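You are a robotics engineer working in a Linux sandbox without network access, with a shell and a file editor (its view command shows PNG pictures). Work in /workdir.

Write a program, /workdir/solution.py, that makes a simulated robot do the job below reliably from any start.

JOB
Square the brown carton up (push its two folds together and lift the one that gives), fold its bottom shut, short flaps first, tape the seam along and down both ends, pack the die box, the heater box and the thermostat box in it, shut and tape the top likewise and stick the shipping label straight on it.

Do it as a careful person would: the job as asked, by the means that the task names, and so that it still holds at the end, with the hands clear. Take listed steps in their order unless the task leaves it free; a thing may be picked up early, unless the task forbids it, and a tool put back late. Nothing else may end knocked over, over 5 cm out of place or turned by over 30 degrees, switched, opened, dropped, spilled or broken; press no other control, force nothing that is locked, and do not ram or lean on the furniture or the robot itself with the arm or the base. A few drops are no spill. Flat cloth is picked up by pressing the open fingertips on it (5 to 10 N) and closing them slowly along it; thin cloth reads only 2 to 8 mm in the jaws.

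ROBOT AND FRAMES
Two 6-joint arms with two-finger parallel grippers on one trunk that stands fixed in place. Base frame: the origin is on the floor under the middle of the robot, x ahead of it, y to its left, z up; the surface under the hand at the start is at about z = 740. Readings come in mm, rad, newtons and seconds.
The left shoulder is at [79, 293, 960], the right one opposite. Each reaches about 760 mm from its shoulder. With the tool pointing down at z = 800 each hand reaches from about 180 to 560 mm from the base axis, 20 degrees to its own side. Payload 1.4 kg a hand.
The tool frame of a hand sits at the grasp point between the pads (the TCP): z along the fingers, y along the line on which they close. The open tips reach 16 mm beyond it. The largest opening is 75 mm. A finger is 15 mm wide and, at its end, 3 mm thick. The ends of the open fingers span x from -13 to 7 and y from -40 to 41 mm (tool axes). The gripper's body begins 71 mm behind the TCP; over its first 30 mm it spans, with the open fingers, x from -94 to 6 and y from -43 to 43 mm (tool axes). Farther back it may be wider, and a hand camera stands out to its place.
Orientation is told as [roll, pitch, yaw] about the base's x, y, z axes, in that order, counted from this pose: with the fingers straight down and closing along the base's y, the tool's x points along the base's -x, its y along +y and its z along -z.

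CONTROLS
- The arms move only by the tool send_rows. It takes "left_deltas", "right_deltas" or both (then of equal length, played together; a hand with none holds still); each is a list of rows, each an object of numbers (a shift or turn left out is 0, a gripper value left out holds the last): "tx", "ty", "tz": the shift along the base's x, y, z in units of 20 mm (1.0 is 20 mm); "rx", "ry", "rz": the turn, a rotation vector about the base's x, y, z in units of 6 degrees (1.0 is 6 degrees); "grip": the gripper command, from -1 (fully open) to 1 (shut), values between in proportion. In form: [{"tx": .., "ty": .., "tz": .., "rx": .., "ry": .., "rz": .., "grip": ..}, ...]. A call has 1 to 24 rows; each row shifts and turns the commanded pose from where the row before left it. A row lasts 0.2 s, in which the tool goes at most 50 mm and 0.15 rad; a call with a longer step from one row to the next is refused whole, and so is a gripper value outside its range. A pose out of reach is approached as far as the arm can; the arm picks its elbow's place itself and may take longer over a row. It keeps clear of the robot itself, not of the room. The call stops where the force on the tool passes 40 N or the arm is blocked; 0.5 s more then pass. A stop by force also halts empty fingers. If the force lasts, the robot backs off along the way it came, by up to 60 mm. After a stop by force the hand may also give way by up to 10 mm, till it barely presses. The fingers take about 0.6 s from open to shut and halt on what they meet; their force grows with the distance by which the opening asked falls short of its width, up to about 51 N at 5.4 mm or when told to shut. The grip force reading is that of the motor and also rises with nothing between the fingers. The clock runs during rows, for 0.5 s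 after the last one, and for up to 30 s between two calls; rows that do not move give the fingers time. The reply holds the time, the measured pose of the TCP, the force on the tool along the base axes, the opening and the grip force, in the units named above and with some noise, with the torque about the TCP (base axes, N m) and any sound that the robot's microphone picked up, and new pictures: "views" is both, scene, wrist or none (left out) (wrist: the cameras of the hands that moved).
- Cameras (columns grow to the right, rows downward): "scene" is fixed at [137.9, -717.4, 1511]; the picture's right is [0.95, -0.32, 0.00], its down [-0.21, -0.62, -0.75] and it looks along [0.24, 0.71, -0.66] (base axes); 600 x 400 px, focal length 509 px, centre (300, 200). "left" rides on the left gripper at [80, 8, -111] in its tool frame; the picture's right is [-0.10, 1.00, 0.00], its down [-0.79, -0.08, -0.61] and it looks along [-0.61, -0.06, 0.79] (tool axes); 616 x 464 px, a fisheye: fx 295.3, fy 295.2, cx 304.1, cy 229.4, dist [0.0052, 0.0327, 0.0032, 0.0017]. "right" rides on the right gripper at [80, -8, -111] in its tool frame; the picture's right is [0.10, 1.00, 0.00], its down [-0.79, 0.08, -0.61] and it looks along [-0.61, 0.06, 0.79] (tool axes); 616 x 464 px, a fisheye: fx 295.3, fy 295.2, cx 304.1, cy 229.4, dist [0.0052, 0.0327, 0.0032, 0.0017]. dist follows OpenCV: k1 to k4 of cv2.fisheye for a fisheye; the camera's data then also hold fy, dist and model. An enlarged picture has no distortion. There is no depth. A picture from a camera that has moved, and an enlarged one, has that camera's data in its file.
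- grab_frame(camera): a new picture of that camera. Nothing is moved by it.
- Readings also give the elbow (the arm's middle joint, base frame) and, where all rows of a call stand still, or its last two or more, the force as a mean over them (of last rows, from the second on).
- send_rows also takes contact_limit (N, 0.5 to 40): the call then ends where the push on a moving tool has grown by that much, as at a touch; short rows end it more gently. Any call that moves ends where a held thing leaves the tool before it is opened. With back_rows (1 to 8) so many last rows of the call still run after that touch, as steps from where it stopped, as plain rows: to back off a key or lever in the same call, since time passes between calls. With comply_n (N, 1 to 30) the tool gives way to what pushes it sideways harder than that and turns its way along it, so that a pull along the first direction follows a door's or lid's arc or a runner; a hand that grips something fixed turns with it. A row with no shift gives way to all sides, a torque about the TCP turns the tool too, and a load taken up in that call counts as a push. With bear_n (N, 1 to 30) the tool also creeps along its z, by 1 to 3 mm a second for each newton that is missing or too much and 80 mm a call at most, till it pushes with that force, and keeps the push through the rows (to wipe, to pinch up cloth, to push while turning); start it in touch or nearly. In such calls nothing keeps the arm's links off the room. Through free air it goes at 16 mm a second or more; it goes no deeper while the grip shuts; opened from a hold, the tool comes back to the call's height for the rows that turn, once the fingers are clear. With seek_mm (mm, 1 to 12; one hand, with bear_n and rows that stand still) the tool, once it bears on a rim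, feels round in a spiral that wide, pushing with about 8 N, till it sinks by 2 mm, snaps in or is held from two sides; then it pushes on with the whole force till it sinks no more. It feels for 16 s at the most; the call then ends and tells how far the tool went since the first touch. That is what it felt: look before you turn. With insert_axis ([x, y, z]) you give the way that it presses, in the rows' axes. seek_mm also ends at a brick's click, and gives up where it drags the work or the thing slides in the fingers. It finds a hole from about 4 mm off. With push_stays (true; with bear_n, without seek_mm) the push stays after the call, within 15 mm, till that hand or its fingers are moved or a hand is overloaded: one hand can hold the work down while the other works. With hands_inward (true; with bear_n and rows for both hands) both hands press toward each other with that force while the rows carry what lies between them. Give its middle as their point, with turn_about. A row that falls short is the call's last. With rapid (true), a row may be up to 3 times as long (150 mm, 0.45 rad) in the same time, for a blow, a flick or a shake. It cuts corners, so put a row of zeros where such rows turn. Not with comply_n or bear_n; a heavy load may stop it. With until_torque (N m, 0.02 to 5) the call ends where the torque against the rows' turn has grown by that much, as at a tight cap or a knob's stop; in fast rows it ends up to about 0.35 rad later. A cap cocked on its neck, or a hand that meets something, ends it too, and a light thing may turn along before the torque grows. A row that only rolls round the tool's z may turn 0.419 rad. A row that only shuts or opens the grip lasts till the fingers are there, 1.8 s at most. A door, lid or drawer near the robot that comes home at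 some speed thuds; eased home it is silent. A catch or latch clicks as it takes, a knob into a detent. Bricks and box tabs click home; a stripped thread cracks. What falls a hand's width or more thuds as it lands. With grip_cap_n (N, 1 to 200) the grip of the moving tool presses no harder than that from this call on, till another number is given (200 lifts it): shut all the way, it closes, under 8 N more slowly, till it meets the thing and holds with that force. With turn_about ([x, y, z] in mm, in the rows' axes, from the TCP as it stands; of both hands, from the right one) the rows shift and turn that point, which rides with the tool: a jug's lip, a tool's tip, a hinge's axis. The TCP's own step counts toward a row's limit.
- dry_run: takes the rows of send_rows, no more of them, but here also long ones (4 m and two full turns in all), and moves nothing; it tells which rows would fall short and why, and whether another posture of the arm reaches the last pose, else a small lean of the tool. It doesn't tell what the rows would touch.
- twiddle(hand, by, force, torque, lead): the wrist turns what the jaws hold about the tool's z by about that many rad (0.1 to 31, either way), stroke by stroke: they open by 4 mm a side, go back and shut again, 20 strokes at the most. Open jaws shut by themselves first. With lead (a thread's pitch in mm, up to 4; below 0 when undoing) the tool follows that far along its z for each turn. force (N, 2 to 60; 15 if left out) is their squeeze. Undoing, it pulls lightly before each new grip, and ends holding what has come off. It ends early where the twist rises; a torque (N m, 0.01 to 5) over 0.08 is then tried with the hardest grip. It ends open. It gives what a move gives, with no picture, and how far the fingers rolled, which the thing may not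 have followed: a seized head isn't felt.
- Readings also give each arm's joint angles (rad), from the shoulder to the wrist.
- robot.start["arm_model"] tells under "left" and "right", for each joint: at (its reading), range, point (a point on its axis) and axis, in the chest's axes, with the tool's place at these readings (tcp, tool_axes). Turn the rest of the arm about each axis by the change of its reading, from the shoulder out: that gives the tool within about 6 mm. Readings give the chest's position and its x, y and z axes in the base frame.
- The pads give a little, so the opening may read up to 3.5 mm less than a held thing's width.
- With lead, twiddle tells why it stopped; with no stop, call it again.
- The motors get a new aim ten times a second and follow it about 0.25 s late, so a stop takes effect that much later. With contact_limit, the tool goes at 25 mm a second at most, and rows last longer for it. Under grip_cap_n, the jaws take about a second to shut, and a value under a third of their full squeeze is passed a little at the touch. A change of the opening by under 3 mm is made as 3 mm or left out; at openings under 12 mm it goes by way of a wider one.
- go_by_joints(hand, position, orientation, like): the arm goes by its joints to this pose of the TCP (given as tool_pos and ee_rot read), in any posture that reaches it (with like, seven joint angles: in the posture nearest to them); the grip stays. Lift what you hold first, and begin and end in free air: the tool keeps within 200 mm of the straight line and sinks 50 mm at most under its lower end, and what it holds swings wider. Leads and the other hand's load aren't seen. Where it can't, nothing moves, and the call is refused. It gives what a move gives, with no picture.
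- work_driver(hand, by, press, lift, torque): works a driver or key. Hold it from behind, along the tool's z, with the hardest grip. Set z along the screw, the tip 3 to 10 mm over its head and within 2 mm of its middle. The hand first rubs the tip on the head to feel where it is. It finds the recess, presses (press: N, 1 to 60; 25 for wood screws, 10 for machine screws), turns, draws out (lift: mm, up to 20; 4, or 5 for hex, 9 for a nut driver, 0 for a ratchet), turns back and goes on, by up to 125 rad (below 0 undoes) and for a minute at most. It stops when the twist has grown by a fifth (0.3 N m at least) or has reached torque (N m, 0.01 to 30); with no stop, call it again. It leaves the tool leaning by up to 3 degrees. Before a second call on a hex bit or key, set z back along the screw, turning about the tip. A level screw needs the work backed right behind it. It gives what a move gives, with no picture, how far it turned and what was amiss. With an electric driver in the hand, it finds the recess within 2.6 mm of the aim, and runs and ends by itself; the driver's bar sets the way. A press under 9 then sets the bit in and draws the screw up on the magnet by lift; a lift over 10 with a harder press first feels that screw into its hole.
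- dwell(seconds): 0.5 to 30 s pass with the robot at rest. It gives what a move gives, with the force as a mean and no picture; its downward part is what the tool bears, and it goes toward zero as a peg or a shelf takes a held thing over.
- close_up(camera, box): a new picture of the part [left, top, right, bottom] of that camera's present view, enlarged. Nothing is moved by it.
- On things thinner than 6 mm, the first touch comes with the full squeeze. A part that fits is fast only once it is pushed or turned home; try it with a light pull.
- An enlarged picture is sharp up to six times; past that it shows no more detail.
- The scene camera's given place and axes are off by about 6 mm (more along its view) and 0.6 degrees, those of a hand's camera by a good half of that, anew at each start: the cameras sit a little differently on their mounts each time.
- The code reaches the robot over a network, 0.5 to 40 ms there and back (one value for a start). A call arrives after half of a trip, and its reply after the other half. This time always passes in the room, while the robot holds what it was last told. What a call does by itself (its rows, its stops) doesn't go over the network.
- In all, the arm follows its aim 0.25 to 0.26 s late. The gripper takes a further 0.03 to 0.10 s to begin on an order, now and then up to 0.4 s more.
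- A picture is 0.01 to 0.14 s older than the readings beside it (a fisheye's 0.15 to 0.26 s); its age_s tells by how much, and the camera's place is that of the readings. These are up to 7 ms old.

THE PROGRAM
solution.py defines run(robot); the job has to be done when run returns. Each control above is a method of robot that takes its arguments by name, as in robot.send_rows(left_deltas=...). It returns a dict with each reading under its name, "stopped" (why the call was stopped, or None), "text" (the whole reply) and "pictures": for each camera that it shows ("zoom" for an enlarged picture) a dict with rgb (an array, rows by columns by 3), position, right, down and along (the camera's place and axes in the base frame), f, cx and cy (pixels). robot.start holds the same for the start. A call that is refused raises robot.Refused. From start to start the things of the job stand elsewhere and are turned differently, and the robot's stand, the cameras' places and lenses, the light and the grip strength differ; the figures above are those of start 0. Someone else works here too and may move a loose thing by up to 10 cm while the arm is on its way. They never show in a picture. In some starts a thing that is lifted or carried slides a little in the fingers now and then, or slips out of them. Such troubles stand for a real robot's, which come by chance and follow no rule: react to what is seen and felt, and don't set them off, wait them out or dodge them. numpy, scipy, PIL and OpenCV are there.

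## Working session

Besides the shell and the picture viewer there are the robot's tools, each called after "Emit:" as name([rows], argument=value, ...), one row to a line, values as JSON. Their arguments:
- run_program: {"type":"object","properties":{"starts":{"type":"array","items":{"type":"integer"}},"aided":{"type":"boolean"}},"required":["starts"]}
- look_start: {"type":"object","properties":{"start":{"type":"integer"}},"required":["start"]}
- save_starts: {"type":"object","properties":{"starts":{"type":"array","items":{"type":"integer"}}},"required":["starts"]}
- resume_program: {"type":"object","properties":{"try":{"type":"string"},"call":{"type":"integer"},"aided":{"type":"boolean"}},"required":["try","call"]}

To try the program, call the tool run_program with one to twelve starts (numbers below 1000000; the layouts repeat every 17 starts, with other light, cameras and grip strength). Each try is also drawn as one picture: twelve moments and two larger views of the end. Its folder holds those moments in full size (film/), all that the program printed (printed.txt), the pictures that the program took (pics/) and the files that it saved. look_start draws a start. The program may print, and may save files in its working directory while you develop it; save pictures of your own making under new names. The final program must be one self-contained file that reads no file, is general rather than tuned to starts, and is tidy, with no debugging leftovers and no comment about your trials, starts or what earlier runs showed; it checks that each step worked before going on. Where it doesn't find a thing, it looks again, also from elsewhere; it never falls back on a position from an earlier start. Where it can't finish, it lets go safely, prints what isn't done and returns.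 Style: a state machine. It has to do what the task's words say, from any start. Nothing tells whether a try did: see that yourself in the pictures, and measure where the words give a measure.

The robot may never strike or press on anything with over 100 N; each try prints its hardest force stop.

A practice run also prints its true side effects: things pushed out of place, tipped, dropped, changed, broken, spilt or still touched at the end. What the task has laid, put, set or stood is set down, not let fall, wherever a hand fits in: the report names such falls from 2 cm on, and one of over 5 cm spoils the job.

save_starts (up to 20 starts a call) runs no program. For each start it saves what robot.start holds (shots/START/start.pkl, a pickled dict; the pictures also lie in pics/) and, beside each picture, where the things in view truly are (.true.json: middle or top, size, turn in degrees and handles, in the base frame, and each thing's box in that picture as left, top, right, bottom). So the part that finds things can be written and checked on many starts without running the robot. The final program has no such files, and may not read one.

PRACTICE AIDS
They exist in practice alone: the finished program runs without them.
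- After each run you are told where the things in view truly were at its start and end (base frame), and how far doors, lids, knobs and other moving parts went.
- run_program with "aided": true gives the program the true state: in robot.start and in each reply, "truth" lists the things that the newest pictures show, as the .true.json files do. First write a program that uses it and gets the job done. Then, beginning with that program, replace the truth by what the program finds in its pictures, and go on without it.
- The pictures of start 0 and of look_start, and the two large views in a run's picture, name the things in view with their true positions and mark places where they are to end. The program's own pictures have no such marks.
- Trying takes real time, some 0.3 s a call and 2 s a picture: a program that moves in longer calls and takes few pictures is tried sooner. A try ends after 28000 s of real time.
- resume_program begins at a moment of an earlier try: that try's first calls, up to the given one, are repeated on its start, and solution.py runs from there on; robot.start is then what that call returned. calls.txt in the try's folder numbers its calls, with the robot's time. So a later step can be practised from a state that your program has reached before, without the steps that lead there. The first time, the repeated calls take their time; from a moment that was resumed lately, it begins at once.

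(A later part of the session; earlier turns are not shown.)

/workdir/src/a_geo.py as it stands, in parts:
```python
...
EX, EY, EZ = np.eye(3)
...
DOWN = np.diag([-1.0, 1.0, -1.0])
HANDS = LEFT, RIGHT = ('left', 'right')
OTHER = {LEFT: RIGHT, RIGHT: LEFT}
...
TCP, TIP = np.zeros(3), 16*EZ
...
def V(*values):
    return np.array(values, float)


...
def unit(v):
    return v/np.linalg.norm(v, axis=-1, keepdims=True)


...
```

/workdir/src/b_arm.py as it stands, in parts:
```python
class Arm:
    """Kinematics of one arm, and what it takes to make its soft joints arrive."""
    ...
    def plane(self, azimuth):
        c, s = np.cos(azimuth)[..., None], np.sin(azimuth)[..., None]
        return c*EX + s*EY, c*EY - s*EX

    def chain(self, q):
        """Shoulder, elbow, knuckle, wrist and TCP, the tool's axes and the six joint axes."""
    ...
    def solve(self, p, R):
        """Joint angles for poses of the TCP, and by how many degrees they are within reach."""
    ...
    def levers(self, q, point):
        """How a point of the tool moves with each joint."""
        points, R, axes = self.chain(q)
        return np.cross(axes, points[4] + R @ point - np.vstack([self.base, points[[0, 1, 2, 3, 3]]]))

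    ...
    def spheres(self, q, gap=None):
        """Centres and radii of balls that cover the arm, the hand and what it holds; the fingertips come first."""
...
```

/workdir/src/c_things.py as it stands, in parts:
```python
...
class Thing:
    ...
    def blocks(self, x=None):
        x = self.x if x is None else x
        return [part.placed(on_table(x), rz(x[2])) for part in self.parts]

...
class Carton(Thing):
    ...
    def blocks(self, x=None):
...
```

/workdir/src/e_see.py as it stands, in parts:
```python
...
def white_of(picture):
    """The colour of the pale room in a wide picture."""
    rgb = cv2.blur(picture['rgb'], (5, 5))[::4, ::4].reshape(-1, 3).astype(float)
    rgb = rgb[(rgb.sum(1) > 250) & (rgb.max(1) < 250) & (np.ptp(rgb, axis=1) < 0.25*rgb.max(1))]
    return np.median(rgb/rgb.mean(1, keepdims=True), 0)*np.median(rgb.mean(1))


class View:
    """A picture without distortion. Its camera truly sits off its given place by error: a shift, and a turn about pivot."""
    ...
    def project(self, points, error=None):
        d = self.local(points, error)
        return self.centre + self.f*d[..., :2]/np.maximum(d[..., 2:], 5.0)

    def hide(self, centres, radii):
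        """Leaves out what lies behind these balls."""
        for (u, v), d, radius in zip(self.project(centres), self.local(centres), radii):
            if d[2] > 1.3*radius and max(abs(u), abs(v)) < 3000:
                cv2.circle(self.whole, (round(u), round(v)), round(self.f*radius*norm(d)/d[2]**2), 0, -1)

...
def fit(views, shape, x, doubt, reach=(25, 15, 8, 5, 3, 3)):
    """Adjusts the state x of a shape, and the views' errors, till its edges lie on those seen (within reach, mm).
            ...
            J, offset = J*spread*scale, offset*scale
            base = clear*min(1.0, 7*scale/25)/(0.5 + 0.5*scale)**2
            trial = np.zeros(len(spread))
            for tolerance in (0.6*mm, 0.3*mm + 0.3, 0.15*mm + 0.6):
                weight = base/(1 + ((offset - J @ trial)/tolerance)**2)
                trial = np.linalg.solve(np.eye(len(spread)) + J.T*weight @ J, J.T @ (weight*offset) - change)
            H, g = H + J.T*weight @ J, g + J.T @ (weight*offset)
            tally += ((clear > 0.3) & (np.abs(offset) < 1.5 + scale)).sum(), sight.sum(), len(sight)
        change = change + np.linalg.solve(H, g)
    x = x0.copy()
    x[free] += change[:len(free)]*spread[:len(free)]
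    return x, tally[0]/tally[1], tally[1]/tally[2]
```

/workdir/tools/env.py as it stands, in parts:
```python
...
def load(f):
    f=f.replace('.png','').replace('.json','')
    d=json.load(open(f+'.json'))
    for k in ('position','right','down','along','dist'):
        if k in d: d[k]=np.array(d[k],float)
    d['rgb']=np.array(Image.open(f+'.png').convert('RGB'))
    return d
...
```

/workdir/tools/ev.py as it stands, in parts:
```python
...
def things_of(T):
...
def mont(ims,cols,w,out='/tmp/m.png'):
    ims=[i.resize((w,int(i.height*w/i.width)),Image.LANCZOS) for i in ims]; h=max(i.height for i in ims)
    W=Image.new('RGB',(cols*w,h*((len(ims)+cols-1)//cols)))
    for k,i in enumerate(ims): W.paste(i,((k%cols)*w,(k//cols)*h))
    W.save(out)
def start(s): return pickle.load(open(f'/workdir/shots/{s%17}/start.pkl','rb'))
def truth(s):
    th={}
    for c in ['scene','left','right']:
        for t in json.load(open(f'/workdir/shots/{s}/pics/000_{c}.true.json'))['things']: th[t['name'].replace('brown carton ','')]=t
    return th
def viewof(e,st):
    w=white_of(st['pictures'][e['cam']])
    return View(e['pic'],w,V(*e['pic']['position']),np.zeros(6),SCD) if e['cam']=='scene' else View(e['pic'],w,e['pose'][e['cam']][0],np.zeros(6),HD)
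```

View /tmp/m.png

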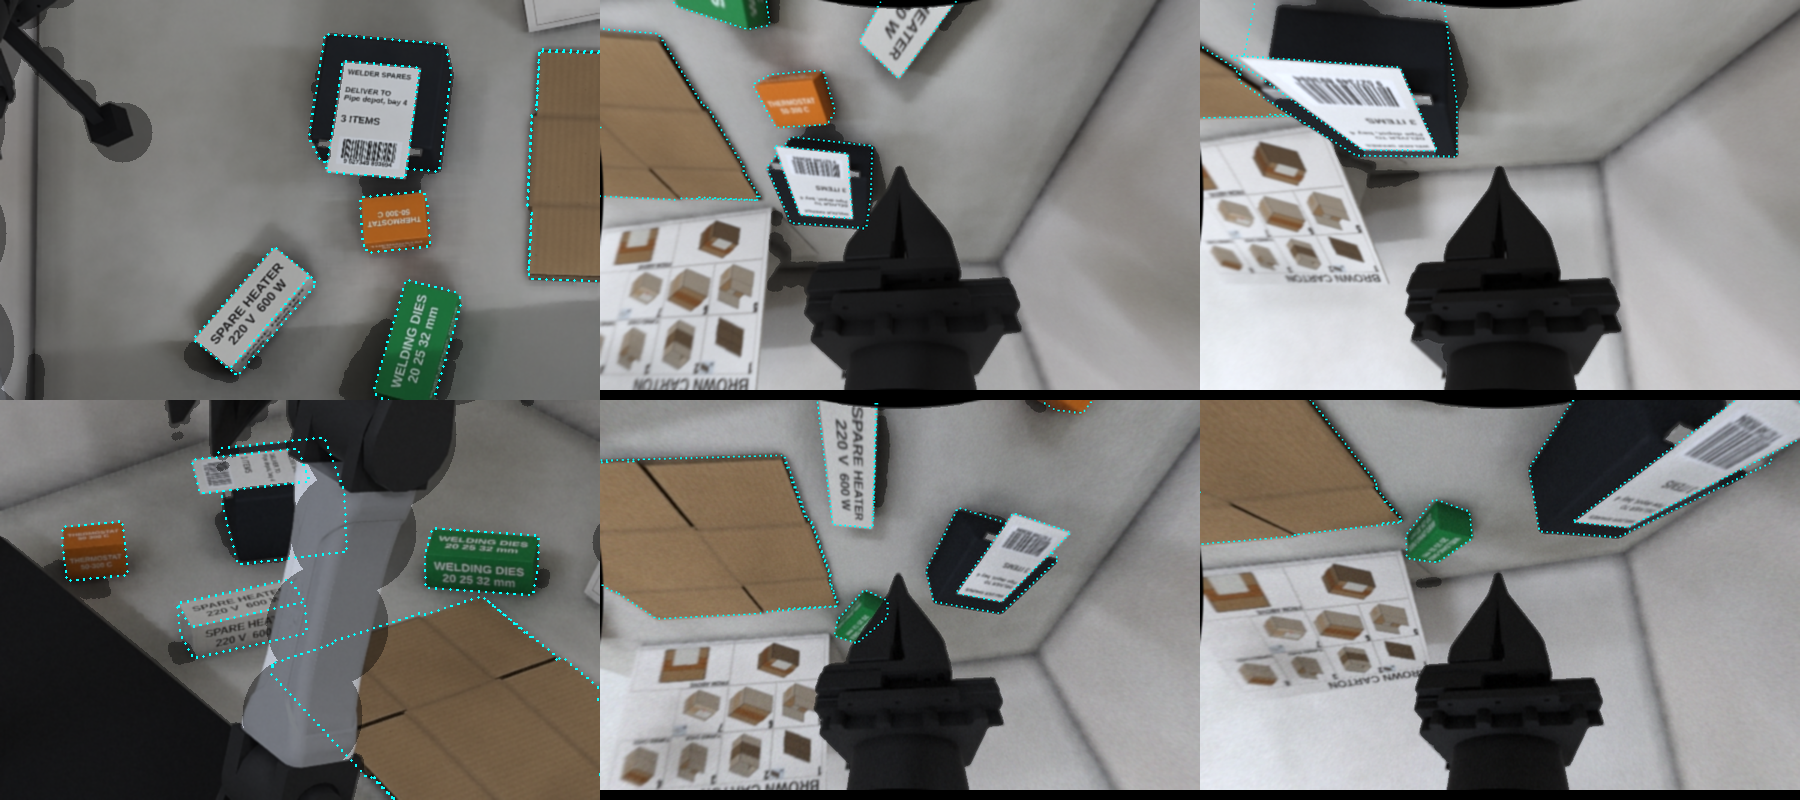

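```bash
cd /workdir; sed -i 's/Block((0, 26, 37), (120, 118, 74), .dark.)/Block((0, 30.3, 36.5), (119, 109, 73), "dark")/' src/c_things.py; sed -i 's/"dark"/'"'"'dark'"'"'/' src/c_things.py
sed -i 's/^        change = change + np.linalg.solve(H, g)/        change = change + np.linalg.solve(H, g); fit.H = H; fit.spread = spread/' src/e_see.py
cat > /tmp/a.py <<'E'
exec(open('/workdir/tools/ev.py').read())
out={}
for s in (9,2,0,11,12,15):
    d=pickle.load(open(f'runs/059_start{s}/log.pkl','rb')); st=start(s); th=things_of(d['T'])
    arms={h:Arm(h,st) for h in HANDS}
    base=[b for n,t in th.items() if n in('carton','die box','heater box','thermostat box','feeder') for b in t.blocks()]
    if 'gun' in th: base+=th['gun'].blocks()[:3]
    for e in d['log']:
        h=e['cam']
        if h=='scene': continue
        v=viewof(e,st); q=arms[h].solve(*e['pose'][h])[0]
        c,r=arms[h].spheres(q,e['gap'][h]); v.hide(c[:40],r[:40]+3)
        o=OTHER[h]; v.hide(*arms[o].spheres(arms[o].solve(*e['pose'][o])[0],e['gap'][o]))
        x,m,sg=fit([v],lambda x:base,V(0),V(0),reach=(35,25,15,8,5,3,3))
        C=np.linalg.inv(fit.H)*np.outer(fit.spread,fit.spread); sd=np.sqrt(np.diag(C))
        out.setdefault((s,h),[]).append((q,v.error.copy(),C,m,sg,e['tag']))
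        if s in (9,2): print(s,e['tag'],np.degrees(q).round(),f'm{m:.2f} s{sg:.2f}',v.error[:3],np.degrees(v.error[3:]),'sd',sd[:3],np.degrees(sd[3:]))
pickle.dump(out,open('/tmp/err.pkl','wb'))
E
python3 /tmp/a.py
```

```text
9 park [ 0. -0. 75. 45. 90. 30.] m1.00 s1.00 [0. 0. 0.] [0. 0. 0.] sd [6. 6. 6.] [4. 4. 4.]
9 park [-20. -20.  74.  65.  90.  16.] m1.00 s1.00 [0. 0. 0.] [0. 0. 0.] sd [6. 6. 6.] [4. 4. 4.]
9 left0 [32. 20. 95. 53. 98. 32.] m0.97 s0.77 [3.2 8.5 0.5] [-0.4  2.6  1.8] sd [0.7 0.5 0.6] [0.1 0.3 0.1]
9 left1 [ 35.  29. 102.  23.  72.  42.] m0.86 s0.86 [ 5.1 10.9 -0.2] [0.9 3.9 1.4] sd [0.3 0.2 0.3] [0.1 0.2 0.1]
9 left2 [ 42.  35.  93.  13. 101.  45.] m0.95 s0.95 [ 6.  12.4 -4.6] [0.  3.4 0.8] sd [0.4 0.3 0.2] [0.1 0.2 0.1]
9 left3 [49. 45. 75. 36. 70. 53.] m0.87 s0.80 [ 8.6 12.6 -3.7] [1.7 2.9 1.5] sd [0.5 0.4 0.5] [0.1 0.2 0.1]
9 left4 [ 49.  47.  57.  62.  87. -11.] m0.93 s0.84 [ 2.7  8.8 -1.8] [1.6 2.6 2.2] sd [0.9 0.3 0.5] [0.1 0.3 0.1]
9 left5 [ 40.  39.  69.  72. 105.  91.] m0.92 s0.89 [ 5.   8.2 -1.7] [0.3 2.2 2.1] sd [0.8 0.4 0.3] [0.1 0.2 0.1]
9 left6 [16. 20. 99. 51. 92. 15.] m0.87 s0.77 [1.6 2.5 1.7] [-0.3  2.7  2.1] sd [0.5 0.4 1. ] [0.2 0.2 0.1]
9 left7 [ 19.  10. 126.  -0. 104.  14.] m0.72 s0.99 [ 0.7  6.  -2.3] [-1.   3.4  1.4] sd [0.7 0.5 0.7] [0.2 0.2 0.2]
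9 right0 [-11.   8. 110.  47.  87. -11.] m0.93 s0.74 [ 4.  -1.8 -3.7] [ 1.2  5.3 -2.1] sd [0.6 0.4 0.3] [0.1 0.2 0.1]
9 right1 [ -5.  18. 116.  38.  59.   0.] m0.84 s0.88 [ 4.7 -1.5 -0.8] [-0.4  5.7 -1.6] sd [0.4 0.4 0.4] [0.1 0.1 0.1]
9 right2 [ 29.  22. 115.   4.  92.  35.] m0.85 s0.98 [  5.7 -12.8 -11. ] [-1.9  4.5 -2.1] sd [1.1 0.4 0.5] [0.2 0.3 0.3]
9 right3 [ 11.  17. 118.  39.  60.  12.] m0.93 s0.82 [ 5.2 -6.8 -1.3] [-2.   5.4 -1.3] sd [0.2 0.4 0.3] [0.1 0.1 0. ]
9 right4 [ 18.  13. 108.  48.  80. -41.] m0.97 s0.69 [ 2.7 -6.5 -4.6] [-1.9  4.4 -2. ] sd [0.7 0.9 0.4] [0.1 0.2 0.1]
9 right5 [  4.  14. 107.  50. 102.  54.] m0.93 s0.94 [ 0.5 -5.1 -1.2] [-0.3  4.3 -1.3] sd [1.4 0.8 0.4] [0.1 0.4 0.1]
9 right6 [-23.  24.  94.  53.  86. -24.] m0.91 s0.72 [ 6.4  1.6 -3.3] [ 2.2  5.4 -2.1] sd [0.7 0.4 0.5] [0.1 0.3 0.1]
9 right7 [-30.  19. 107.  54.  90.  93.] m0.84 s0.87 [-1.2  5.7 -6.1] [ 2.3  3.4 -1.2] sd [1.3 0.7 0.5] [0.3 0.6 0.2]
9 right8 [  3. -16. 163. -57.  47. -17.] m0.77 s0.86 [ 2.4  0.  -9.3] [ 0.5  6.7 -3.3] sd [5.1 2.4 2.3] [0.3 0.3 0.7]
2 park [15. 12. 97. 70. 90. 15.] m0.91 s0.82 [-5.7  5.7  8.8] [ 2.2  1.1 -2.8] sd [0.7 0.4 0.5] [0.1 0.2 0. ]
2 park [  0.  20.  75.  65.  90. -21.] m0.94 s0.78 [-2.   0.5  3.1] [-0.1 -1.9 -1.8] sd [1.2 0.7 1.5] [0.2 0.2 0.1]
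2 left0 [32. 20. 94. 52. 99. 32.] m0.91 s0.88 [-7.   8.4  4.6] [ 2.9  0.5 -2.4] sd [0.5 0.3 0.4] [0.1 0.2 0.1]
2 left1 [ 35.  29. 102.  22.  72.  42.] m0.96 s0.70 [-2.6 11.9 -2.1] [ 3.3 -0.9 -1.7] sd [0.3 0.4 0.5] [0.1 0.2 0.1]
2 left2 [ 42.  35.  93.  13. 100.  45.] m0.87 s0.99 [-4.3  5.3 -1.9] [ 4.7  1.3 -0.8] sd [0.9 0.9 0.4] [0.2 0.2 0.2]
2 left3 [49. 45. 75. 37. 70. 53.] m0.91 s0.52 [-0.1 12.  -0.4] [ 3.5 -0.4 -1.9] sd [0.4 0.8 0.5] [0.1 0.2 0.1]
2 left4 [ 49.  47.  57.  62.  88. -11.] m0.98 s0.81 [ 2.7 14.6  3.2] [ 2.8 -0.9 -2.2] sd [1.1 0.7 0.8] [0.2 0.4 0.1]
2 left5 [ 40.  40.  68.  72. 105.  91.] m0.92 s0.94 [-5.3 -2.8  2.5] [ 3.1  0.9 -2.9] sd [0.6 0.6 0.4] [0.1 0.2 0.1]
2 left6 [ 16.  20. 100.  51.  92.  15.] m0.95 s0.84 [-7.   4.3  5.7] [ 2.8  1.2 -2.7] sd [0.6 0.3 0.4] [0.1 0.2 0.1]
2 left7 [ 19.  10. 126.  -0. 104.  14.] m0.96 s0.98 [-7.4  6.  -4.8] [ 3.6  1.5 -0.9] sd [1.  0.6 0.3] [0.1 0.2 0.2]
2 right0 [-11.   8. 110.  47.  87. -10.] m0.87 s0.69 [ 1.2 -1.5  1.8] [-0.  -1.6 -1.3] sd [1.1 0.6 0.7] [0.2 0.3 0.1]
2 right1 [ -5.  18. 115.  37.  60.   1.] m0.87 s0.96 [ 0.8 -0.6  1.2] [-0.3 -1.6 -1.4] sd [0.3 0.2 0.2] [0.  0.1 0. ]
2 right2 [ 28.  21. 115.   4.  92.  34.] m0.92 s0.50 [-1.6  6.1  8.8] [ 1.1 -1.5 -1.5] sd [1.8 1.6 0.7] [0.2 0.5 0.3]
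2 right3 [ 11.  17. 118.  40.  60.  12.] m0.88 s0.91 [0.3 2.7 0.3] [-0.2 -1.9 -1.4] sd [0.3 0.2 0.4] [0.1 0.2 0. ]
2 right4 [ 18.  13. 108.  47.  80. -41.] m0.88 s0.77 [-2.6  3.5 -0.1] [ 0.2 -1.9 -1.8] sd [1.  0.2 0.6] [0.1 0.3 0.1]
2 right5 [  4.  14. 107.  50. 102.  53.] m0.97 s0.92 [3.7 0.1 1.9] [ 0.5 -2.3 -1.5] sd [1.1 0.6 0.5] [0.2 0.4 0.1]
2 right6 [-23.  24.  94.  53.  86. -24.] m0.82 s0.66 [ 0.1 -1.8 -0.8] [-0.8 -2.1 -1.5] sd [1.1 0.4 1.1] [0.2 0.2 0.1]
2 right7 [-29.  19. 106.  55.  90.  93.] m0.98 s1.00 [ 2.3 -7.1 -2.1] [-1.9 -0.5 -0.9] sd [1.  2.1 0.7] [1.3 0.6 0.3]
2 right8 [  3. -15. 163. -57.  48. -17.] m0.48 s0.85 [ -8.2  -9.9 -17.6] [ 4.6 -6.6  1.7] sd [4.9 4.4 2.7] [0.3 0.4 0.5]
```

```bash
cd /workdir; cat > /tmp/b.py <<'E'
exec(open('/workdir/tools/ev.py').read())
out=pickle.load(open('/tmp/err.pkl','rb'))
def skew(v): return np.array([[0,-v[2],v[1]],[v[2],0,-v[0]],[-v[1],v[0],0]])
def basis(arm,q):
    pts,R,ax=arm.chain(q); J=np.vstack([arm.levers(q,TCP).T,ax.T])
    cam=R@V(80,8*arm.side,-111)
    M=np.zeros((6,6)); M[:3,:3]=R; M[3:,3:]=R; M[:3,3:]=skew(cam)@R
    B=np.zeros((6,6)); B[:3,:3]=np.eye(3); B[3:,3:]=np.eye(3); B[:3,3:]=-skew(pts[4]-arm.base)
    # gravity torques (unit masses): hand, forearm
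    hand=pts[3]+R@V(10,0,60); org=np.vstack([arm.base,pts[[0,1,2,3,3]]])
    tq=lambda P,k: np.array([np.cross(P-org[j],-EZ)@ax[j]*(j<=k) for j in range(6)])/1000
    g=9.8*(0.9*tq(hand,5)+0.5*tq(pts[2],3)+0.9*tq((pts[1]+pts[2])/2,2)+1.2*tq((pts[0]+pts[1])/2,1))
    return J,M,B,J*g
for name,use in (('joints',(1,0,0,0)),('joints+mount',(1,1,0,0)),('+base',(1,1,1,0)),('+grav',(1,1,0,1)),('all',(1,1,1,1))):
  tot=[]
  for (s,h),L in out.items():
    arm=Arm(h,start(s)); L=[l for l in L if l[3]>0.8 and np.sqrt(np.diag(l[2]))[:3].max()<2.5]
    sd=np.concatenate([np.full(6,.04)*use[0],V(3.5,3.5,3.5,.006,.006,.006)*use[1],V(3,3,3,.01,.01,.01)*use[2],V(.004,.004,.004,.02,.02,.02)*use[3]])+1e-9
    A=[np.hstack(basis(arm,l[0]))*sd for l in L]; W=[np.linalg.inv(l[2]*2+np.diag(V(.5,.5,.5,.002,.002,.002)**2)) for l in L]
    def solve(idx): return np.linalg.solve(np.eye(len(sd))+sum(A[i].T@W[i]@A[i] for i in idx),sum(A[i].T@W[i]@L[i][1] for i in idx))
    p=solve(range(len(L))); r=np.array([l[1]-a@p for l,a in zip(L,A)])
    loo=np.array([L[i][1]-A[i]@solve([j for j in range(len(L)) if j!=i]) for i in range(len(L))]); tot.append(np.hstack([r,loo]))
    p=p*sd
    if name in('joints+mount','+grav'): print(s,h,len(L),'dq',np.degrees(p[:6]),'m',p[6:9],np.degrees(p[9:12]),'g',p[18:]*1000,'res',r[:,:3].std(0),np.degrees(r[:,3:].std(0)))
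  t=np.vstack(tot); t[:,3:6]*=57.3;t[:,9:]*=57.3; print('==',name,np.sqrt((t**2).mean(0)).round(2).tolist())
E
python3 /tmp/b.py
```

```text
== joints [2.86, 3.5, 2.2, 0.49, 0.64, 0.31, 3.14, 4.03, 2.5, 0.53, 0.66, 0.33]
9 left 7 dq [-1.4  1.9 -1.3  1.8 -0.8  0.9] m [-4.3 -0.6 -8.4] [ 0.1  0.6 -0. ] g [ 0.  0. -0.  0.  0.  0.] res [1.3 1.7 0.8] [0.4 0.4 0.2]
9 right 8 dq [-0.4  3.9 -3.7  4.  -0.3  1.4] m [-3.7 -0.8 -3.2] [0.9 0.4 0.1] g [ 0. -0.  0. -0.  0.  0.] res [1.7 5.2 1.9] [0.5 0.6 0.4]
2 left 9 dq [-0.3  1.8 -1.2  1.2  1.3 -3. ] m [  5.9  -1.9 -12.7] [-0.6 -0.   0.1] g [ 0. -0. -0.  0.  0.  0.] res [2.  1.8 1.5] [0.4 0.6 0.2]
2 right 9 dq [-0.1 -1.7  2.2 -2.5  0.6  1.3] m [-1.2  1.9  0.5] [-0.2  0.  -0. ] g [0. 0. 0. 0. 0. 0.] res [1.4 2.7 1.4] [0.3 0.5 0.3]
0 left 9 dq [ 0.9 -0.4  0.4 -2.1  0.6 -0. ] m [ 3.2  4.1 -2.5] [-0.2 -0.6 -0.1] g [ 0.  0.  0. -0.  0.  0.] res [2.  1.5 2.4] [0.4 0.4 0.2]
0 right 8 dq [ 0.8 -1.6  1.6 -2.2  2.2  1.9] m [ 3.7 -0.4  3.9] [ 0.2 -0.5  0. ] g [0. 0. 0. 0. 0. 0.] res [1.  3.  2.1] [1.  0.4 0.6]
11 left 8 dq [-1.   1.7 -1.1  1.2 -0.5  0.3] m [  2.5  -2.4 -12.9] [-0.3  0.2  0. ] g [ 0.  0.  0. -0.  0.  0.] res [0.9 1.3 0.6] [0.3 0.3 0.2]
11 right 6 dq [-1.3  2.2 -1.1  1.3 -1.7  1.5] m [-4.4  2.7 -5.2] [-0.   0.2 -0. ] g [ 0. -0. -0.  0.  0.  0.] res [2.5 2.4 1.9] [0.6 0.3 0.2]
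12 left 8 dq [ 0.2 -0.9  0.9 -2.3 -0.8 -1.4] m [0.3 1.3 3.1] [ 0.4 -0.6  0. ] g [ 0.  0.  0. -0. -0.  0.] res [1.2 1.5 2.6] [0.2 0.3 0.3]
12 right 8 dq [ 0.4 -2.5  3.  -3.5  1.2 -1.5] m [-4.3  1.9  2. ] [ 0.2 -0.2 -0.1] g [ 0.  0.  0.  0. -0.  0.] res [1.5 3.2 1.7] [0.2 0.8 0.2]
15 left 9 dq [ 0.8 -0.5  0.2 -1.8  1.3 -2.1] m [4.9 0.5 0.5] [-0.6 -0.3  0. ] g [ 0.  0. -0. -0.  0.  0.] res [2.6 1.6 1.9] [0.2 0.5 0.3]
15 right 8 dq [-1.2  1.3 -0.  -0.7 -2.4  1.3] m [-5.4  2.7 -5.1] [-0.4  0.3 -0. ] g [ 0. -0. -0.  0.  0.  0.] res [3.1 1.  1.7] [0.5 0.7 0.2]
== joints+mount [2.24, 2.54, 1.86, 0.49, 0.57, 0.3, 2.99, 3.63, 2.3, 0.58, 0.62, 0.33]
== +base [1.42, 1.15, 1.18, 0.36, 0.52, 0.28, 1.91, 1.77, 1.67, 0.44, 0.6, 0.32]
9 left 7 dq [-1.5  0.3  0.6  1.8 -0.9  0.8] m [-4.2 -1.  -5.5] [ 0.1  0.6 -0. ] g [ 0.   2.1 -6.  13.2 19.   2.3] res [1.1 1.8 0.9] [0.3 0.3 0.2]
9 right 8 dq [-0.5  5.7 -4.3  4.2 -0.5  1.3] m [-3.  -0.7 -2.7] [0.9 0.3 0. ] g [ 0.  -4.5  1.2  2.2 16.7 11.9] res [1.7 5.3 1.7] [0.5 0.7 0.4]
2 left 9 dq [-0.2  1.5 -0.9  1.5  1.3 -3. ] m [  6.   -1.3 -10. ] [-0.5  0.1  0.1] g [ 0.  -0.1 -2.1  8.5 45.2  1.4] res [1.6 1.8 1.2] [0.3 0.6 0.2]
2 right 9 dq [-0.1 -3.   2.1 -2.5  0.5  1.4] m [-1.7  1.3  2.3] [-0.3  0.2  0. ] g [ 0.   2.   1.2  7.9 20.4 -1.9] res [1.4 2.8 1.3] [0.2 0.6 0.3]
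0 left 9 dq [ 0.8 -3.1  1.9 -2.5  0.6 -0.1] m [2.4 2.7 1.1] [-0.4 -0.3 -0.1] g [ 0.   3.3 -2.1  8.3 52.6 12.7] res [1.6 1.7 1.4] [0.2 0.4 0.2]
0 right 8 dq [ 0.8 -3.7  1.9 -1.9  2.1  1.8] m [ 3.4 -0.7  6.7] [ 0.1 -0.3  0.1] g [ 0.   4.2 -1.2  4.4 26.9  5.3] res [1.1 3.  1.8] [1.  0.5 0.6]
11 left 8 dq [-1.   0.5 -0.4  1.2 -0.6  0.3] m [  2.5  -2.6 -10.2] [-0.3  0.3  0.1] g [ 0.   1.3 -1.6  7.3 31.1 13.5] res [0.8 1.4 0.6] [0.2 0.4 0.2]
11 right 6 dq [-1.7  2.3 -0.1  2.  -2.1  1.2] m [-4.   4.  -1.3] [ 0.1  0.3 -0.1] g [ 0.  -1.4 -5.7 14.6 51.  21.5] res [2.8 2.4 2. ] [0.4 0.5 0.2]
12 left 8 dq [-0.  -4.1  2.9 -3.1 -0.8 -1.6] m [-0.3 -1.3  5.4] [ 0.2 -0.2  0.1] g [ 0.   4.4 -2.4  5.5  3.6 11.5] res [1.1 1.6 1.1] [0.2 0.4 0.3]
12 right 8 dq [ 0.5 -4.   3.  -3.5  1.3 -1.4] m [-4.6  1.5  2.7] [ 0.1 -0.1 -0.1] g [0.  3.3 0.7 0.3 1.9 2.3] res [1.5 3.3 1.4] [0.2 0.9 0.2]
15 left 9 dq [ 0.7 -1.7  1.8 -2.   1.3 -2.2] m [ 4.8 -0.   1.2] [-0.6 -0.2  0.1] g [ 0.   1.6 -4.2 -0.7 21.8  7. ] res [2.4 1.7 1.4] [0.2 0.6 0.3]
15 right 8 dq [-1.5  2.4  2.2 -0.5 -2.7  1.1] m [-5.   3.7 -3.7] [-0.2  0.3 -0. ] g [ 0.  -3.5 -9.6 18.8  8.9 13.9] res [2.9 1.1 1.9] [0.5 0.7 0.2]
== +grav [2.0, 2.61, 1.52, 0.44, 0.6, 0.3, 2.71, 3.96, 1.86, 0.58, 0.67, 0.34]
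== all [1.35, 1.11, 1.13, 0.33, 0.51, 0.27, 1.89, 1.78, 1.72, 0.4, 0.61, 0.32]
```

```bash
cd /workdir; cat > /tmp/c.py <<'E'
exec(open('/tmp/b.py').read().split('for name,use')[0])
def basis2(arm,q):
    J,M,B,G=basis(arm,q); pts,R,ax=arm.chain(q)
    T=np.zeros((6,6)); T[:3,:3]=R; T[3:,3:]=R
    # link length errors
    out,left=arm.plane(-arm.side*q[0])
    Ls=np.zeros((6,5)); 
    for k in range(3): Ls[:3,k]=unit(pts[k+1]-pts[k])
    Ls[:3,3]=left; Ls[:3,4]=out
    # axis tilts: at shoulder about out, at elbow about forearm, about upper arm
    K=np.zeros((6,4))
    for k,(a,o) in enumerate(((out,pts[0]),(unit(pts[1]-pts[0]),pts[1]),(unit(pts[2]-pts[1]),pts[2]),(unit(pts[3]-pts[2]),pts[3]))): K[:3,k]=np.cross(a,pts[4]-o); K[3:,k]=a
    return dict(J=J,Mt=M[:,:3],Mr=M[:,3:],Bt=B[:,:3],Br=B[:,3:],G=G,Tr=T[:,3:],L=Ls,K=K,S=J*(q-V(0,.3,1.7,.8,1.57,0)))
def test(pri,show=False):
  tot=[];ev=0
  for (s,h),L in out.items():
    arm=Arm(h,start(s)); L=[l for l in L if l[3]>0.8 and np.sqrt(np.diag(l[2]))[:3].max()<2.5]
    bs=[basis2(arm,l[0]) for l in L]
    sd=np.concatenate([np.ones(bs[0][k].shape[1])*v for k,v in pri.items()])+1e-12
    A=[np.hstack([b[k] for k in pri])*sd for b in bs]; W=[np.linalg.inv(l[2]*2+np.diag(V(.5,.5,.5,.002,.002,.002)**2)) for l in L]
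    def solve(idx): return np.linalg.solve(np.eye(len(sd))+sum(A[i].T@W[i]@A[i] for i in idx),sum(A[i].T@W[i]@L[i][1] for i in idx))
    p=solve(range(len(L))); r=np.array([l[1]-a@p for l,a in zip(L,A)])
    ev+=p@p+sum(x@w@x for x,w in zip(r,W))+np.linalg.slogdet(np.eye(len(sd))+sum(a.T@w@a for a,w in zip(A,W)))[1]
    loo=np.array([L[i][1]-A[i]@solve([j for j in range(len(L)) if j!=i]) for i in range(len(L))]); tot.append(np.hstack([r,loo]))
    if show:
        p=p*sd;i=0;o=''
        for k in pri:
            n=bs[0][k].shape[1]; o+=f' {k}{p[i:i+n]*(1 if k in("Mt","Bt","L") else 57.3)}'; i+=n
        print(s,h[0],o)
  t=np.vstack(tot); t[:,3:6]*=57.3;t[:,9:]*=57.3; print('==',list(pri),round(ev),np.sqrt((t**2).mean(0)).round(2).tolist())
b=dict(J=.04,Mt=3.5,Mr=.006)
if __name__=='__main__':
  for extra in ({},dict(Bt=10),dict(Br=.02),dict(Tr=.04),dict(L=5),dict(K=.02),dict(S=.02),dict(Bt=10,Br=.02),dict(Bt=10,K=.02),dict(Bt=10,S=.02),dict(Bt=10,Tr=.04),dict(Bt=10,G=V(0,.004,.004,.02,.02,.02))): test({**b,**extra})
  test({**b,'Bt':10,'Br':.02},True)
E
python3 /tmp/c.py
```

```text
== ['J', 'Mt', 'Mr'] 3919 [2.24, 2.54, 1.86, 0.49, 0.57, 0.3, 2.99, 3.63, 2.3, 0.58, 0.62, 0.33]
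== ['J', 'Mt', 'Mr', 'Bt'] 2034 [1.64, 1.22, 1.37, 0.46, 0.55, 0.28, 2.24, 1.74, 1.75, 0.54, 0.59, 0.31]
== ['J', 'Mt', 'Mr', 'Br'] 3027 [2.08, 2.22, 1.64, 0.45, 0.56, 0.31, 2.73, 3.1, 2.23, 0.54, 0.63, 0.35]
== ['J', 'Mt', 'Mr', 'Tr'] 3973 [2.23, 2.55, 1.86, 0.5, 0.57, 0.3, 2.98, 3.64, 2.32, 0.6, 0.63, 0.33]
== ['J', 'Mt', 'Mr', 'L'] 3299 [1.84, 2.46, 1.41, 0.47, 0.52, 0.29, 2.55, 4.22, 1.87, 0.56, 0.61, 0.33]
== ['J', 'Mt', 'Mr', 'K'] 3215 [1.95, 2.22, 1.82, 0.47, 0.53, 0.33, 2.69, 3.51, 2.26, 0.65, 0.63, 0.46]
== ['J', 'Mt', 'Mr', 'S'] 2614 [1.68, 1.52, 1.44, 0.42, 0.56, 0.37, 2.25, 2.55, 1.77, 0.6, 0.64, 0.49]
== ['J', 'Mt', 'Mr', 'Bt', 'Br'] 1840 [1.42, 1.14, 1.13, 0.36, 0.53, 0.28, 2.02, 1.79, 1.64, 0.43, 0.61, 0.32]
== ['J', 'Mt', 'Mr', 'Bt', 'K'] 1989 [1.42, 1.18, 1.35, 0.44, 0.53, 0.29, 1.88, 1.84, 1.73, 0.59, 0.6, 0.37]
== ['J', 'Mt', 'Mr', 'Bt', 'S'] 1915 [1.54, 1.17, 1.33, 0.39, 0.55, 0.27, 2.25, 1.89, 1.71, 0.5, 0.62, 0.34]
== ['J', 'Mt', 'Mr', 'Bt', 'Tr'] 2113 [1.65, 1.22, 1.36, 0.47, 0.55, 0.28, 2.27, 1.76, 1.76, 0.56, 0.6, 0.31]
== ['J', 'Mt', 'Mr', 'Bt', 'G'] 1854 [1.54, 1.16, 1.32, 0.4, 0.54, 0.29, 2.09, 1.71, 1.71, 0.46, 0.61, 0.31]
9 l  J[-0.6  0.9  0.9  1.  -1.5  1.6] Mt[-2.7 -1.1 -4.6] Mr[-0.1  0.3 -0. ] Bt[9.7 2.8 3. ] Br[ 0.3 -0.7  0.1]
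9 r  J[ 0.1  1.4 -0.2  4.2  0.7  1.9] Mt[-2.1 -1.7 -2. ] Mr[0.2 0.1 0.1] Bt[18.4 -2.4 -2.2] Br[ 0.3 -0.8  0. ]
2 l  J[ 0.1  0.9 -0.1  1.6  1.1 -2.6] Mt[  6.8   0.2 -11.6] Mr[-0.5 -0.   0.1] Bt[ 8.1 -1.3 -3.3] Br[-0.1 -0.6 -0. ]
2 r  J[-0.1  0.6 -0.6 -1.6  0.6  1.4] Mt[-1.1  2.2 -1.6] Mr[ 0.   0.1 -0. ] Bt[-10.3   0.   -4.3] Br[ 0.2 -0.8 -0. ]
0 l  J[-0.   2.  -1.2 -2.4  0.3 -0.6] Mt[-0.6  2.2 -4.6] Mr[-0.3 -0.1 -0. ] Bt[-14.3  -0.3  -1.8] Br[-0.2 -1.3  0. ]
0 r  J[ 0.3  1.   0.6 -3.   2.6  1.5] Mt[ 2.7 -0.7 -0.3] Mr[ 0.1 -0.2  0. ] Bt[-7.7  5.   0.6] Br[ 0.2 -1.1  0.1]
11 l  J[-0.5  1.1  0.8  0.3 -1.2  0.8] Mt[ 3.9 -2.4 -9.8] Mr[-0.4  0.1  0. ] Bt[6.6 1.3 3. ] Br[ 0.1 -0.9  0.1]
11 r  J[-0.5  1.6 -0.1  2.5 -1.2  1.9] Mt[-2.1 -1.5 -1.6] Mr[-0.2  0.3  0.1] Bt[10.   0.5 -5.4] Br[ 0.3 -1.8 -0.1]
12 l  J[-0.5  0.9 -0.1 -3.5 -1.5 -2.1] Mt[-2.7 -0.9  3.1] Mr[-0.  -0.2  0.1] Bt[-13.9   1.    3.4] Br[ 0.2 -0.6  0.1]
12 r  J[ 0.   0.4 -0.1 -3.2  1.3 -1.8] Mt[-3.3  2.1  0.2] Mr[ 0.3 -0.  -0.1] Bt[-12.7   3.2   1.5] Br[ 0.2 -0.2  0. ]
15 l  J[-0.   0.7 -0.6 -2.   1.4 -2.8] Mt[ 2.9  1.5 -1.2] Mr[-0.3 -0.1  0. ] Bt[-9.6 -4.5  1.2] Br[ 0.  -0.3  0. ]
15 r  J[-0.6  2.   0.6 -0.8 -2.5  1.8] Mt[-5.8  3.3 -2.3] Mr[-0.2  0.2 -0. ] Bt[ 1.2 -4.5  0.3] Br[ 0.  -1.6 -0.1]
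== ['J', 'Mt', 'Mr', 'Bt', 'Br'] 1840 [1.42, 1.14, 1.13, 0.36, 0.53, 0.28, 2.02, 1.79, 1.64, 0.43, 0.61, 0.32]
```

```bash
cd /workdir; cat > /tmp/d.py <<'E'
__name__='x'
exec(open('/tmp/c.py').read())
def glob(pri,shared,show=False,home=None):
    data=[]
    for (s,h),L in out.items():
        st=start(s); arm=Arm(h,st); L=[l for l in L if l[3]>0.8 and np.sqrt(np.diag(l[2]))[:3].max()<2.5]
        q0=np.delete(st[h+'_joint angles'],2); b0=basis2(arm,q0)
        bs=[basis2(arm,l[0]) for l in L]
        if home is not None:
            for b in bs:
                for k in ('J','G'): b[k]=b[k]-np.vstack([b0[k][:3]*home,0*b0[k][3:]])
        sd=np.concatenate([np.ones(bs[0][k].shape[1])*v for k,v in pri.items()])+1e-12
        ss=np.concatenate([np.ones(bs[0][k].shape[1])*v for k,v in shared.items()])+1e-12
        A=np.vstack([np.hstack([b[k] for k in pri])*sd for b in bs]); S=np.vstack([np.hstack([b[k] for k in shared])*ss for b in bs])
        import scipy.linalg as sl
        N=sl.block_diag(*[l[2]*2+np.diag(V(1,1,1,.005,.005,.005)**2) for l in L]); y=np.concatenate([l[1] for l in L])
        data.append((s,h,A,S,N,y,sd,b0,bs))
    H=np.eye(len(ss));g=0;ev=0
    for s,h,A,S,N,y,sd,b0,bs in data:
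        K=np.linalg.inv(N+A@A.T); H=H+S.T@K@S; g=g+S.T@K@y; ev+=y@K@y-np.linalg.slogdet(K)[1]
    sh=np.linalg.solve(H,g); ev+=-g@sh+np.linalg.slogdet(H)[1]; R=[]
    for s,h,A,S,N,y,sd,b0,bs in data:
        p=A.T@np.linalg.solve(N+A@A.T,y-S@sh); R.append((y-S@sh-A@p).reshape(-1,6)); p=p*sd;i=0;o='';e0=0
        for k in pri:
            n=bs[0][k].shape[1]; o+=f' {k}{p[i:i+n]*(1 if k in("Mt","Bt","L") else 57.3)}'
            if k[0]!='M': e0=e0+b0[k]@p[i:i+n]
            i+=n
        i=0
        for k in shared: n=bs[0][k].shape[1]; e0=e0+b0[k]@(sh*ss)[i:i+n]; i+=n
        if show: print(s,h[0],o,'home',e0[:3])
    R=np.vstack(R); print('==',list(pri),list(shared),home,round(ev),np.sqrt((R**2).mean(0))*V(1,1,1,57,57,57),(sh*ss).round(4).tolist())
G=V(0,.004,.004,.02,.02,.02)
b=dict(J=V(.01,.01,.01,.04,.03,.03),Mt=V(3.5,2.5,5),Mr=.005)
glob({**b,'Bt':10},dict(G=G),True)
glob({**b,'Bt':10},dict(Br=.02,J=.02))
glob({**b,'Bt':10},dict(Br=.02,J=.02,G=G))
glob({**b,'Bt':10},dict(L=5,J=.02,G=G))
glob({**b,'Bt':10},dict(S=.02,J=.02,G=G))
for hm in (0.6,0.8,1):
  glob({**b,'Bt':3},dict(G=G,Bt=5,J=.02),home=hm)
  glob({**b,'Bt':3},dict(G=G,Bt=5,J=.02,Br=.02),home=hm)
E
python3 /tmp/d.py
```

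```text
9 l  J[-0.6 -0.   0.4  1.3 -1.   1.6] Mt[-2.5 -0.6 -3.2] Mr[ 0.   0.2 -0. ] Bt[10.1  3.   3.6] home [3.1 6.4 0. ]
9 r  J[-0.   0.3  0.2  3.4  0.3  1.6] Mt[-2.  -2.2  1.8] Mr[0.1 0.2 0.1] Bt[19.8 -1.6  5.6] home [ 3.8 -6.6  2.5]
2 l  J[ 0.3 -0.5 -0.1  1.6  1.5 -2.5] Mt[ 7.1  0.7 -9.1] Mr[-0.3 -0.   0.1] Bt[ 9.3 -2.5 -0.6] home [ 2.4  4.5 -0.4]
2 r  J[-0.2 -0.5 -0.2 -2.2  0.3  1.3] Mt[-0.5  1.7  1.6] Mr[-0.1  0.1 -0. ] Bt[-8.7  0.2  1.9] home [-1.2 -3.4  0.7]
0 l  J[ 0.1 -0.  -0.5 -3.   0.8 -0.7] Mt[-0.1  2.6 -1.6] Mr[-0.1 -0.1 -0.1] Bt[-11.6  -1.4   4.2] home [ 1.4 -3.7  0.4]
0 r  J[ 0.1 -0.5  0.5 -3.1  2.2  1.3] Mt[ 3.7 -0.6  2.5] Mr[ 0.  -0.2  0. ] Bt[-6.3  5.6  4.8] home [ 4.1  3.8 -0.7]
11 l  J[-0.4  0.   0.3  0.6 -0.5  0.7] Mt[ 3.7 -1.5 -8.9] Mr[-0.2  0.1  0. ] Bt[6.6 0.9 3.6] home [ 2.3  3.  -0.5]
11 r  J[-1.  -0.4  0.2  2.  -1.6  1.6] Mt[-1.5 -1.5  0.7] Mr[-0.2  0.1  0.1] Bt[11.9  1.5  1.1] home [ 3.7 -3.9  0.5]
12 l  J[-0.6 -0.1 -0.  -3.7 -1.1 -2.1] Mt[-2.2 -0.5  4.4] Mr[ 0.  -0.1  0.1] Bt[-12.3   0.4   5.6] home [ 1.3 -1.7  1. ]
12 r  J[-0.  -0.2 -0.1 -3.4  1.2 -1.8] Mt[-2.7  1.3  2.8] Mr[ 0.1 -0.1 -0.1] Bt[-11.8   3.3   5.1] home [-0.2  8.8  0.4]
15 l  J[ 0.  -0.5 -0.2 -2.3  1.7 -2.8] Mt[2.7 2.1 0.7] Mr[-0.2  0.   0. ] Bt[-8.3 -5.7  3.7] home [ 1.8 -0.4  2.1]
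15 r  J[-0.7 -0.   0.5 -0.5 -2.6  1.7] Mt[-4.5  2.6  0.6] Mr[-0.3  0.  -0. ] Bt[ 4.5 -4.7  3.4] home [ 1.1 -2.1 -1. ]
== ['J', 'Mt', 'Mr', 'Bt'] ['G'] None -1717 [1.4 1.1 1.3 0.4 0.5 0.3] [0.0, 0.0011, 0.0013, 0.0031, 0.026, 0.0252]
== ['J', 'Mt', 'Mr', 'Bt'] ['Br', 'J'] None -1722 [1.3 1.1 1.2 0.4 0.5 0.3] [0.0037, -0.0126, 0.0011, -0.0035, 0.0143, 0.0028, -0.0074, 0.0004, 0.0015]
== ['J', 'Mt', 'Mr', 'Bt'] ['Br', 'J', 'G'] None -1732 [1.3 1.1 1.2 0.4 0.5 0.3] [0.0043, -0.0098, 0.0003, -0.0041, 0.0065, 0.0103, -0.0079, -0.0002, 0.0009, 0.0, 0.0004, -0.0013, 0.0067, 0.0221, 0.0071]
== ['J', 'Mt', 'Mr', 'Bt'] ['L', 'J', 'G'] None -1711 [1.4 1.1 1.2 0.4 0.5 0.3] [0.9889, -1.8797, 1.0058, 1.1586, -1.8999, -0.0043, 0.0024, 0.0062, -0.0071, 0.0016, 0.0, 0.0, 0.0009, -0.0022, 0.0094, 0.0247, 0.0227]
== ['J', 'Mt', 'Mr', 'Bt'] ['S', 'J', 'G'] None -1711 [1.4 1.1 1.2 0.4 0.5 0.3] [-0.0011, 0.0209, -0.0006, 0.0039, -0.0064, -0.003, -0.0047, 0.0091, 0.0143, -0.0111, 0.0014, 0.0003, 0.0, -0.0015, -0.0011, 0.0128, 0.0138, 0.0171]
== ['J', 'Mt', 'Mr', 'Bt'] ['G', 'Bt', 'J'] 0.6 -1756 [1.4 1.1 1.3 0.4 0.5 0.3] [0.0, 0.0017, -0.0011, 0.0053, 0.027, 0.0225, 1.4359, 0.0205, 1.5161, -0.0048, -0.0131, 0.0151, -0.0097, 0.0013, -0.0003]
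== ['J', 'Mt', 'Mr', 'Bt'] ['G', 'Bt', 'J', 'Br'] 0.6 -1772 [1.3 1.1 1.2 0.4 0.5 0.3] [0.0, 0.0004, -0.0011, 0.0065, 0.0229, 0.0075, 0.9036, -0.0554, -0.4259, -0.0041, 0.0065, 0.0099, -0.0086, -0.0002, 0.0009, 0.0041, -0.0096, -0.0002]
== ['J', 'Mt', 'Mr', 'Bt'] ['G', 'Bt', 'J'] 0.8 -1771 [1.4 1.1 1.3 0.4 0.5 0.3] [0.0, 0.0017, -0.001, 0.0053, 0.027, 0.0225, 1.6107, 0.0818, 1.0953, -0.0048, -0.0131, 0.015, -0.0097, 0.0013, -0.0003]
== ['J', 'Mt', 'Mr', 'Bt'] ['G', 'Bt', 'J', 'Br'] 0.8 -1787 [1.3 1.1 1.2 0.4 0.5 0.3] [0.0, 0.0004, -0.0011, 0.0066, 0.023, 0.0078, 1.1981, -0.0811, -1.2093, -0.004, 0.006, 0.0099, -0.0083, -0.0002, 0.001, 0.0041, -0.0095, -0.0002]
== ['J', 'Mt', 'Mr', 'Bt'] ['G', 'Bt', 'J'] 1 -1775 [1.4 1.1 1.3 0.4 0.5 0.3] [0.0, 0.0017, -0.001, 0.0053, 0.0269, 0.0227, 1.7808, 0.1372, 0.6718, -0.0047, -0.0131, 0.0148, -0.0097, 0.0013, -0.0002]
== ['J', 'Mt', 'Mr', 'Bt'] ['G', 'Bt', 'J', 'Br'] 1 -1790 [1.3 1.1 1.2 0.4 0.5 0.3] [0.0, 0.0004, -0.0011, 0.0066, 0.023, 0.0081, 1.4653, -0.1428, -1.9389, -0.004, 0.0054, 0.0099, -0.008, -0.0001, 0.0011, 0.0041, -0.0093, -0.0001]
```

```bash
cd /workdir; cat > /tmp/a.py <<'E'
exec(open('/workdir/tools/ev.py').read())
ims=[]
for s,h in ((9,'left'),(2,'left'),(12,'left'),(3,'right')):
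    st=start(s); p=st['pictures'][h]; v=View(p,white_of(p),np.zeros(3),np.zeros(6),HD)
    P=V(*st[h+'_tool_pos']); R=Rotation.from_euler('xyz',st[h+'_ee_rot']).as_matrix()@DOWN
    im=Image.fromarray(np.clip(v.rgb*230,0,255).astype(np.uint8)).resize((3200,2080),Image.LANCZOS); d=ImageDraw.Draw(im)
    for sg in(-1,1):
        g=st[h+'_finger_gap']/2
        for x,y,z in ((6,0,16),(6,3,16),(-7,0,16),(6,0,-10),(-18,0,-10),(6,8,-10)):
            u=v.project(P+R@V(x,sg*(g+y),z))*4; d.ellipse([u[0]-2,u[1]-2,u[0]+2,u[1]+2],fill=(255,0,0))
    ims.append(im.crop((1150,920,2050,1300)))
mont(ims,2,900)
for s in range(17):
    T=truth(s); print(s,[ (k[:7],T[k]['centre'][:2],T[k]['yaw']) for k in ('leaflet','red tape gun','shipping label') if k in T])
E
python3 /tmp/a.py
```

```text
0 [('red tap', [414.0, -441.0], 30.0), ('shippin', [517.0, 127.0], -104.0)]
1 [('shippin', [509.0, 266.0], -96.0)]
2 [('red tap', [392.0, -423.0], 6.0), ('shippin', [463.0, 330.0], -116.0)]
3 [('red tap', [440.0, -452.0], -2.0), ('shippin', [493.0, 151.0], -90.0)]
4 [('red tap', [432.0, -400.0], 32.0), ('shippin', [516.0, 141.0], -75.0)]
5 [('shippin', [462.0, 190.0], -101.0)]
6 [('shippin', [577.0, 272.0], -53.0)]
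7 [('leaflet', [675.0, -159.0], -77.0), ('shippin', [493.0, 194.0], -114.0)]
8 [('shippin', [587.0, 185.0], -90.0)]
9 [('leaflet', [692.0, -260.0], -84.0), ('shippin', [468.0, 97.0], -101.0)]
10 [('red tap', [476.0, -448.0], 2.0), ('shippin', [513.0, 164.0], -62.0)]
11 [('leaflet', [729.0, -170.0], -90.0), ('red tap', [364.0, -466.0], 10.0), ('shippin', [460.0, 195.0], -90.0)]
12 [('shippin', [510.0, 245.0], -90.0)]
13 [('shippin', [693.0, 125.0], -100.0)]
14 [('leaflet', [686.0, -141.0], -91.0), ('shippin', [520.0, 193.0], -103.0)]
15 [('shippin', [481.0, 168.0], -89.0)]
16 [('shippin', [455.0, 161.0], -82.0)]
```

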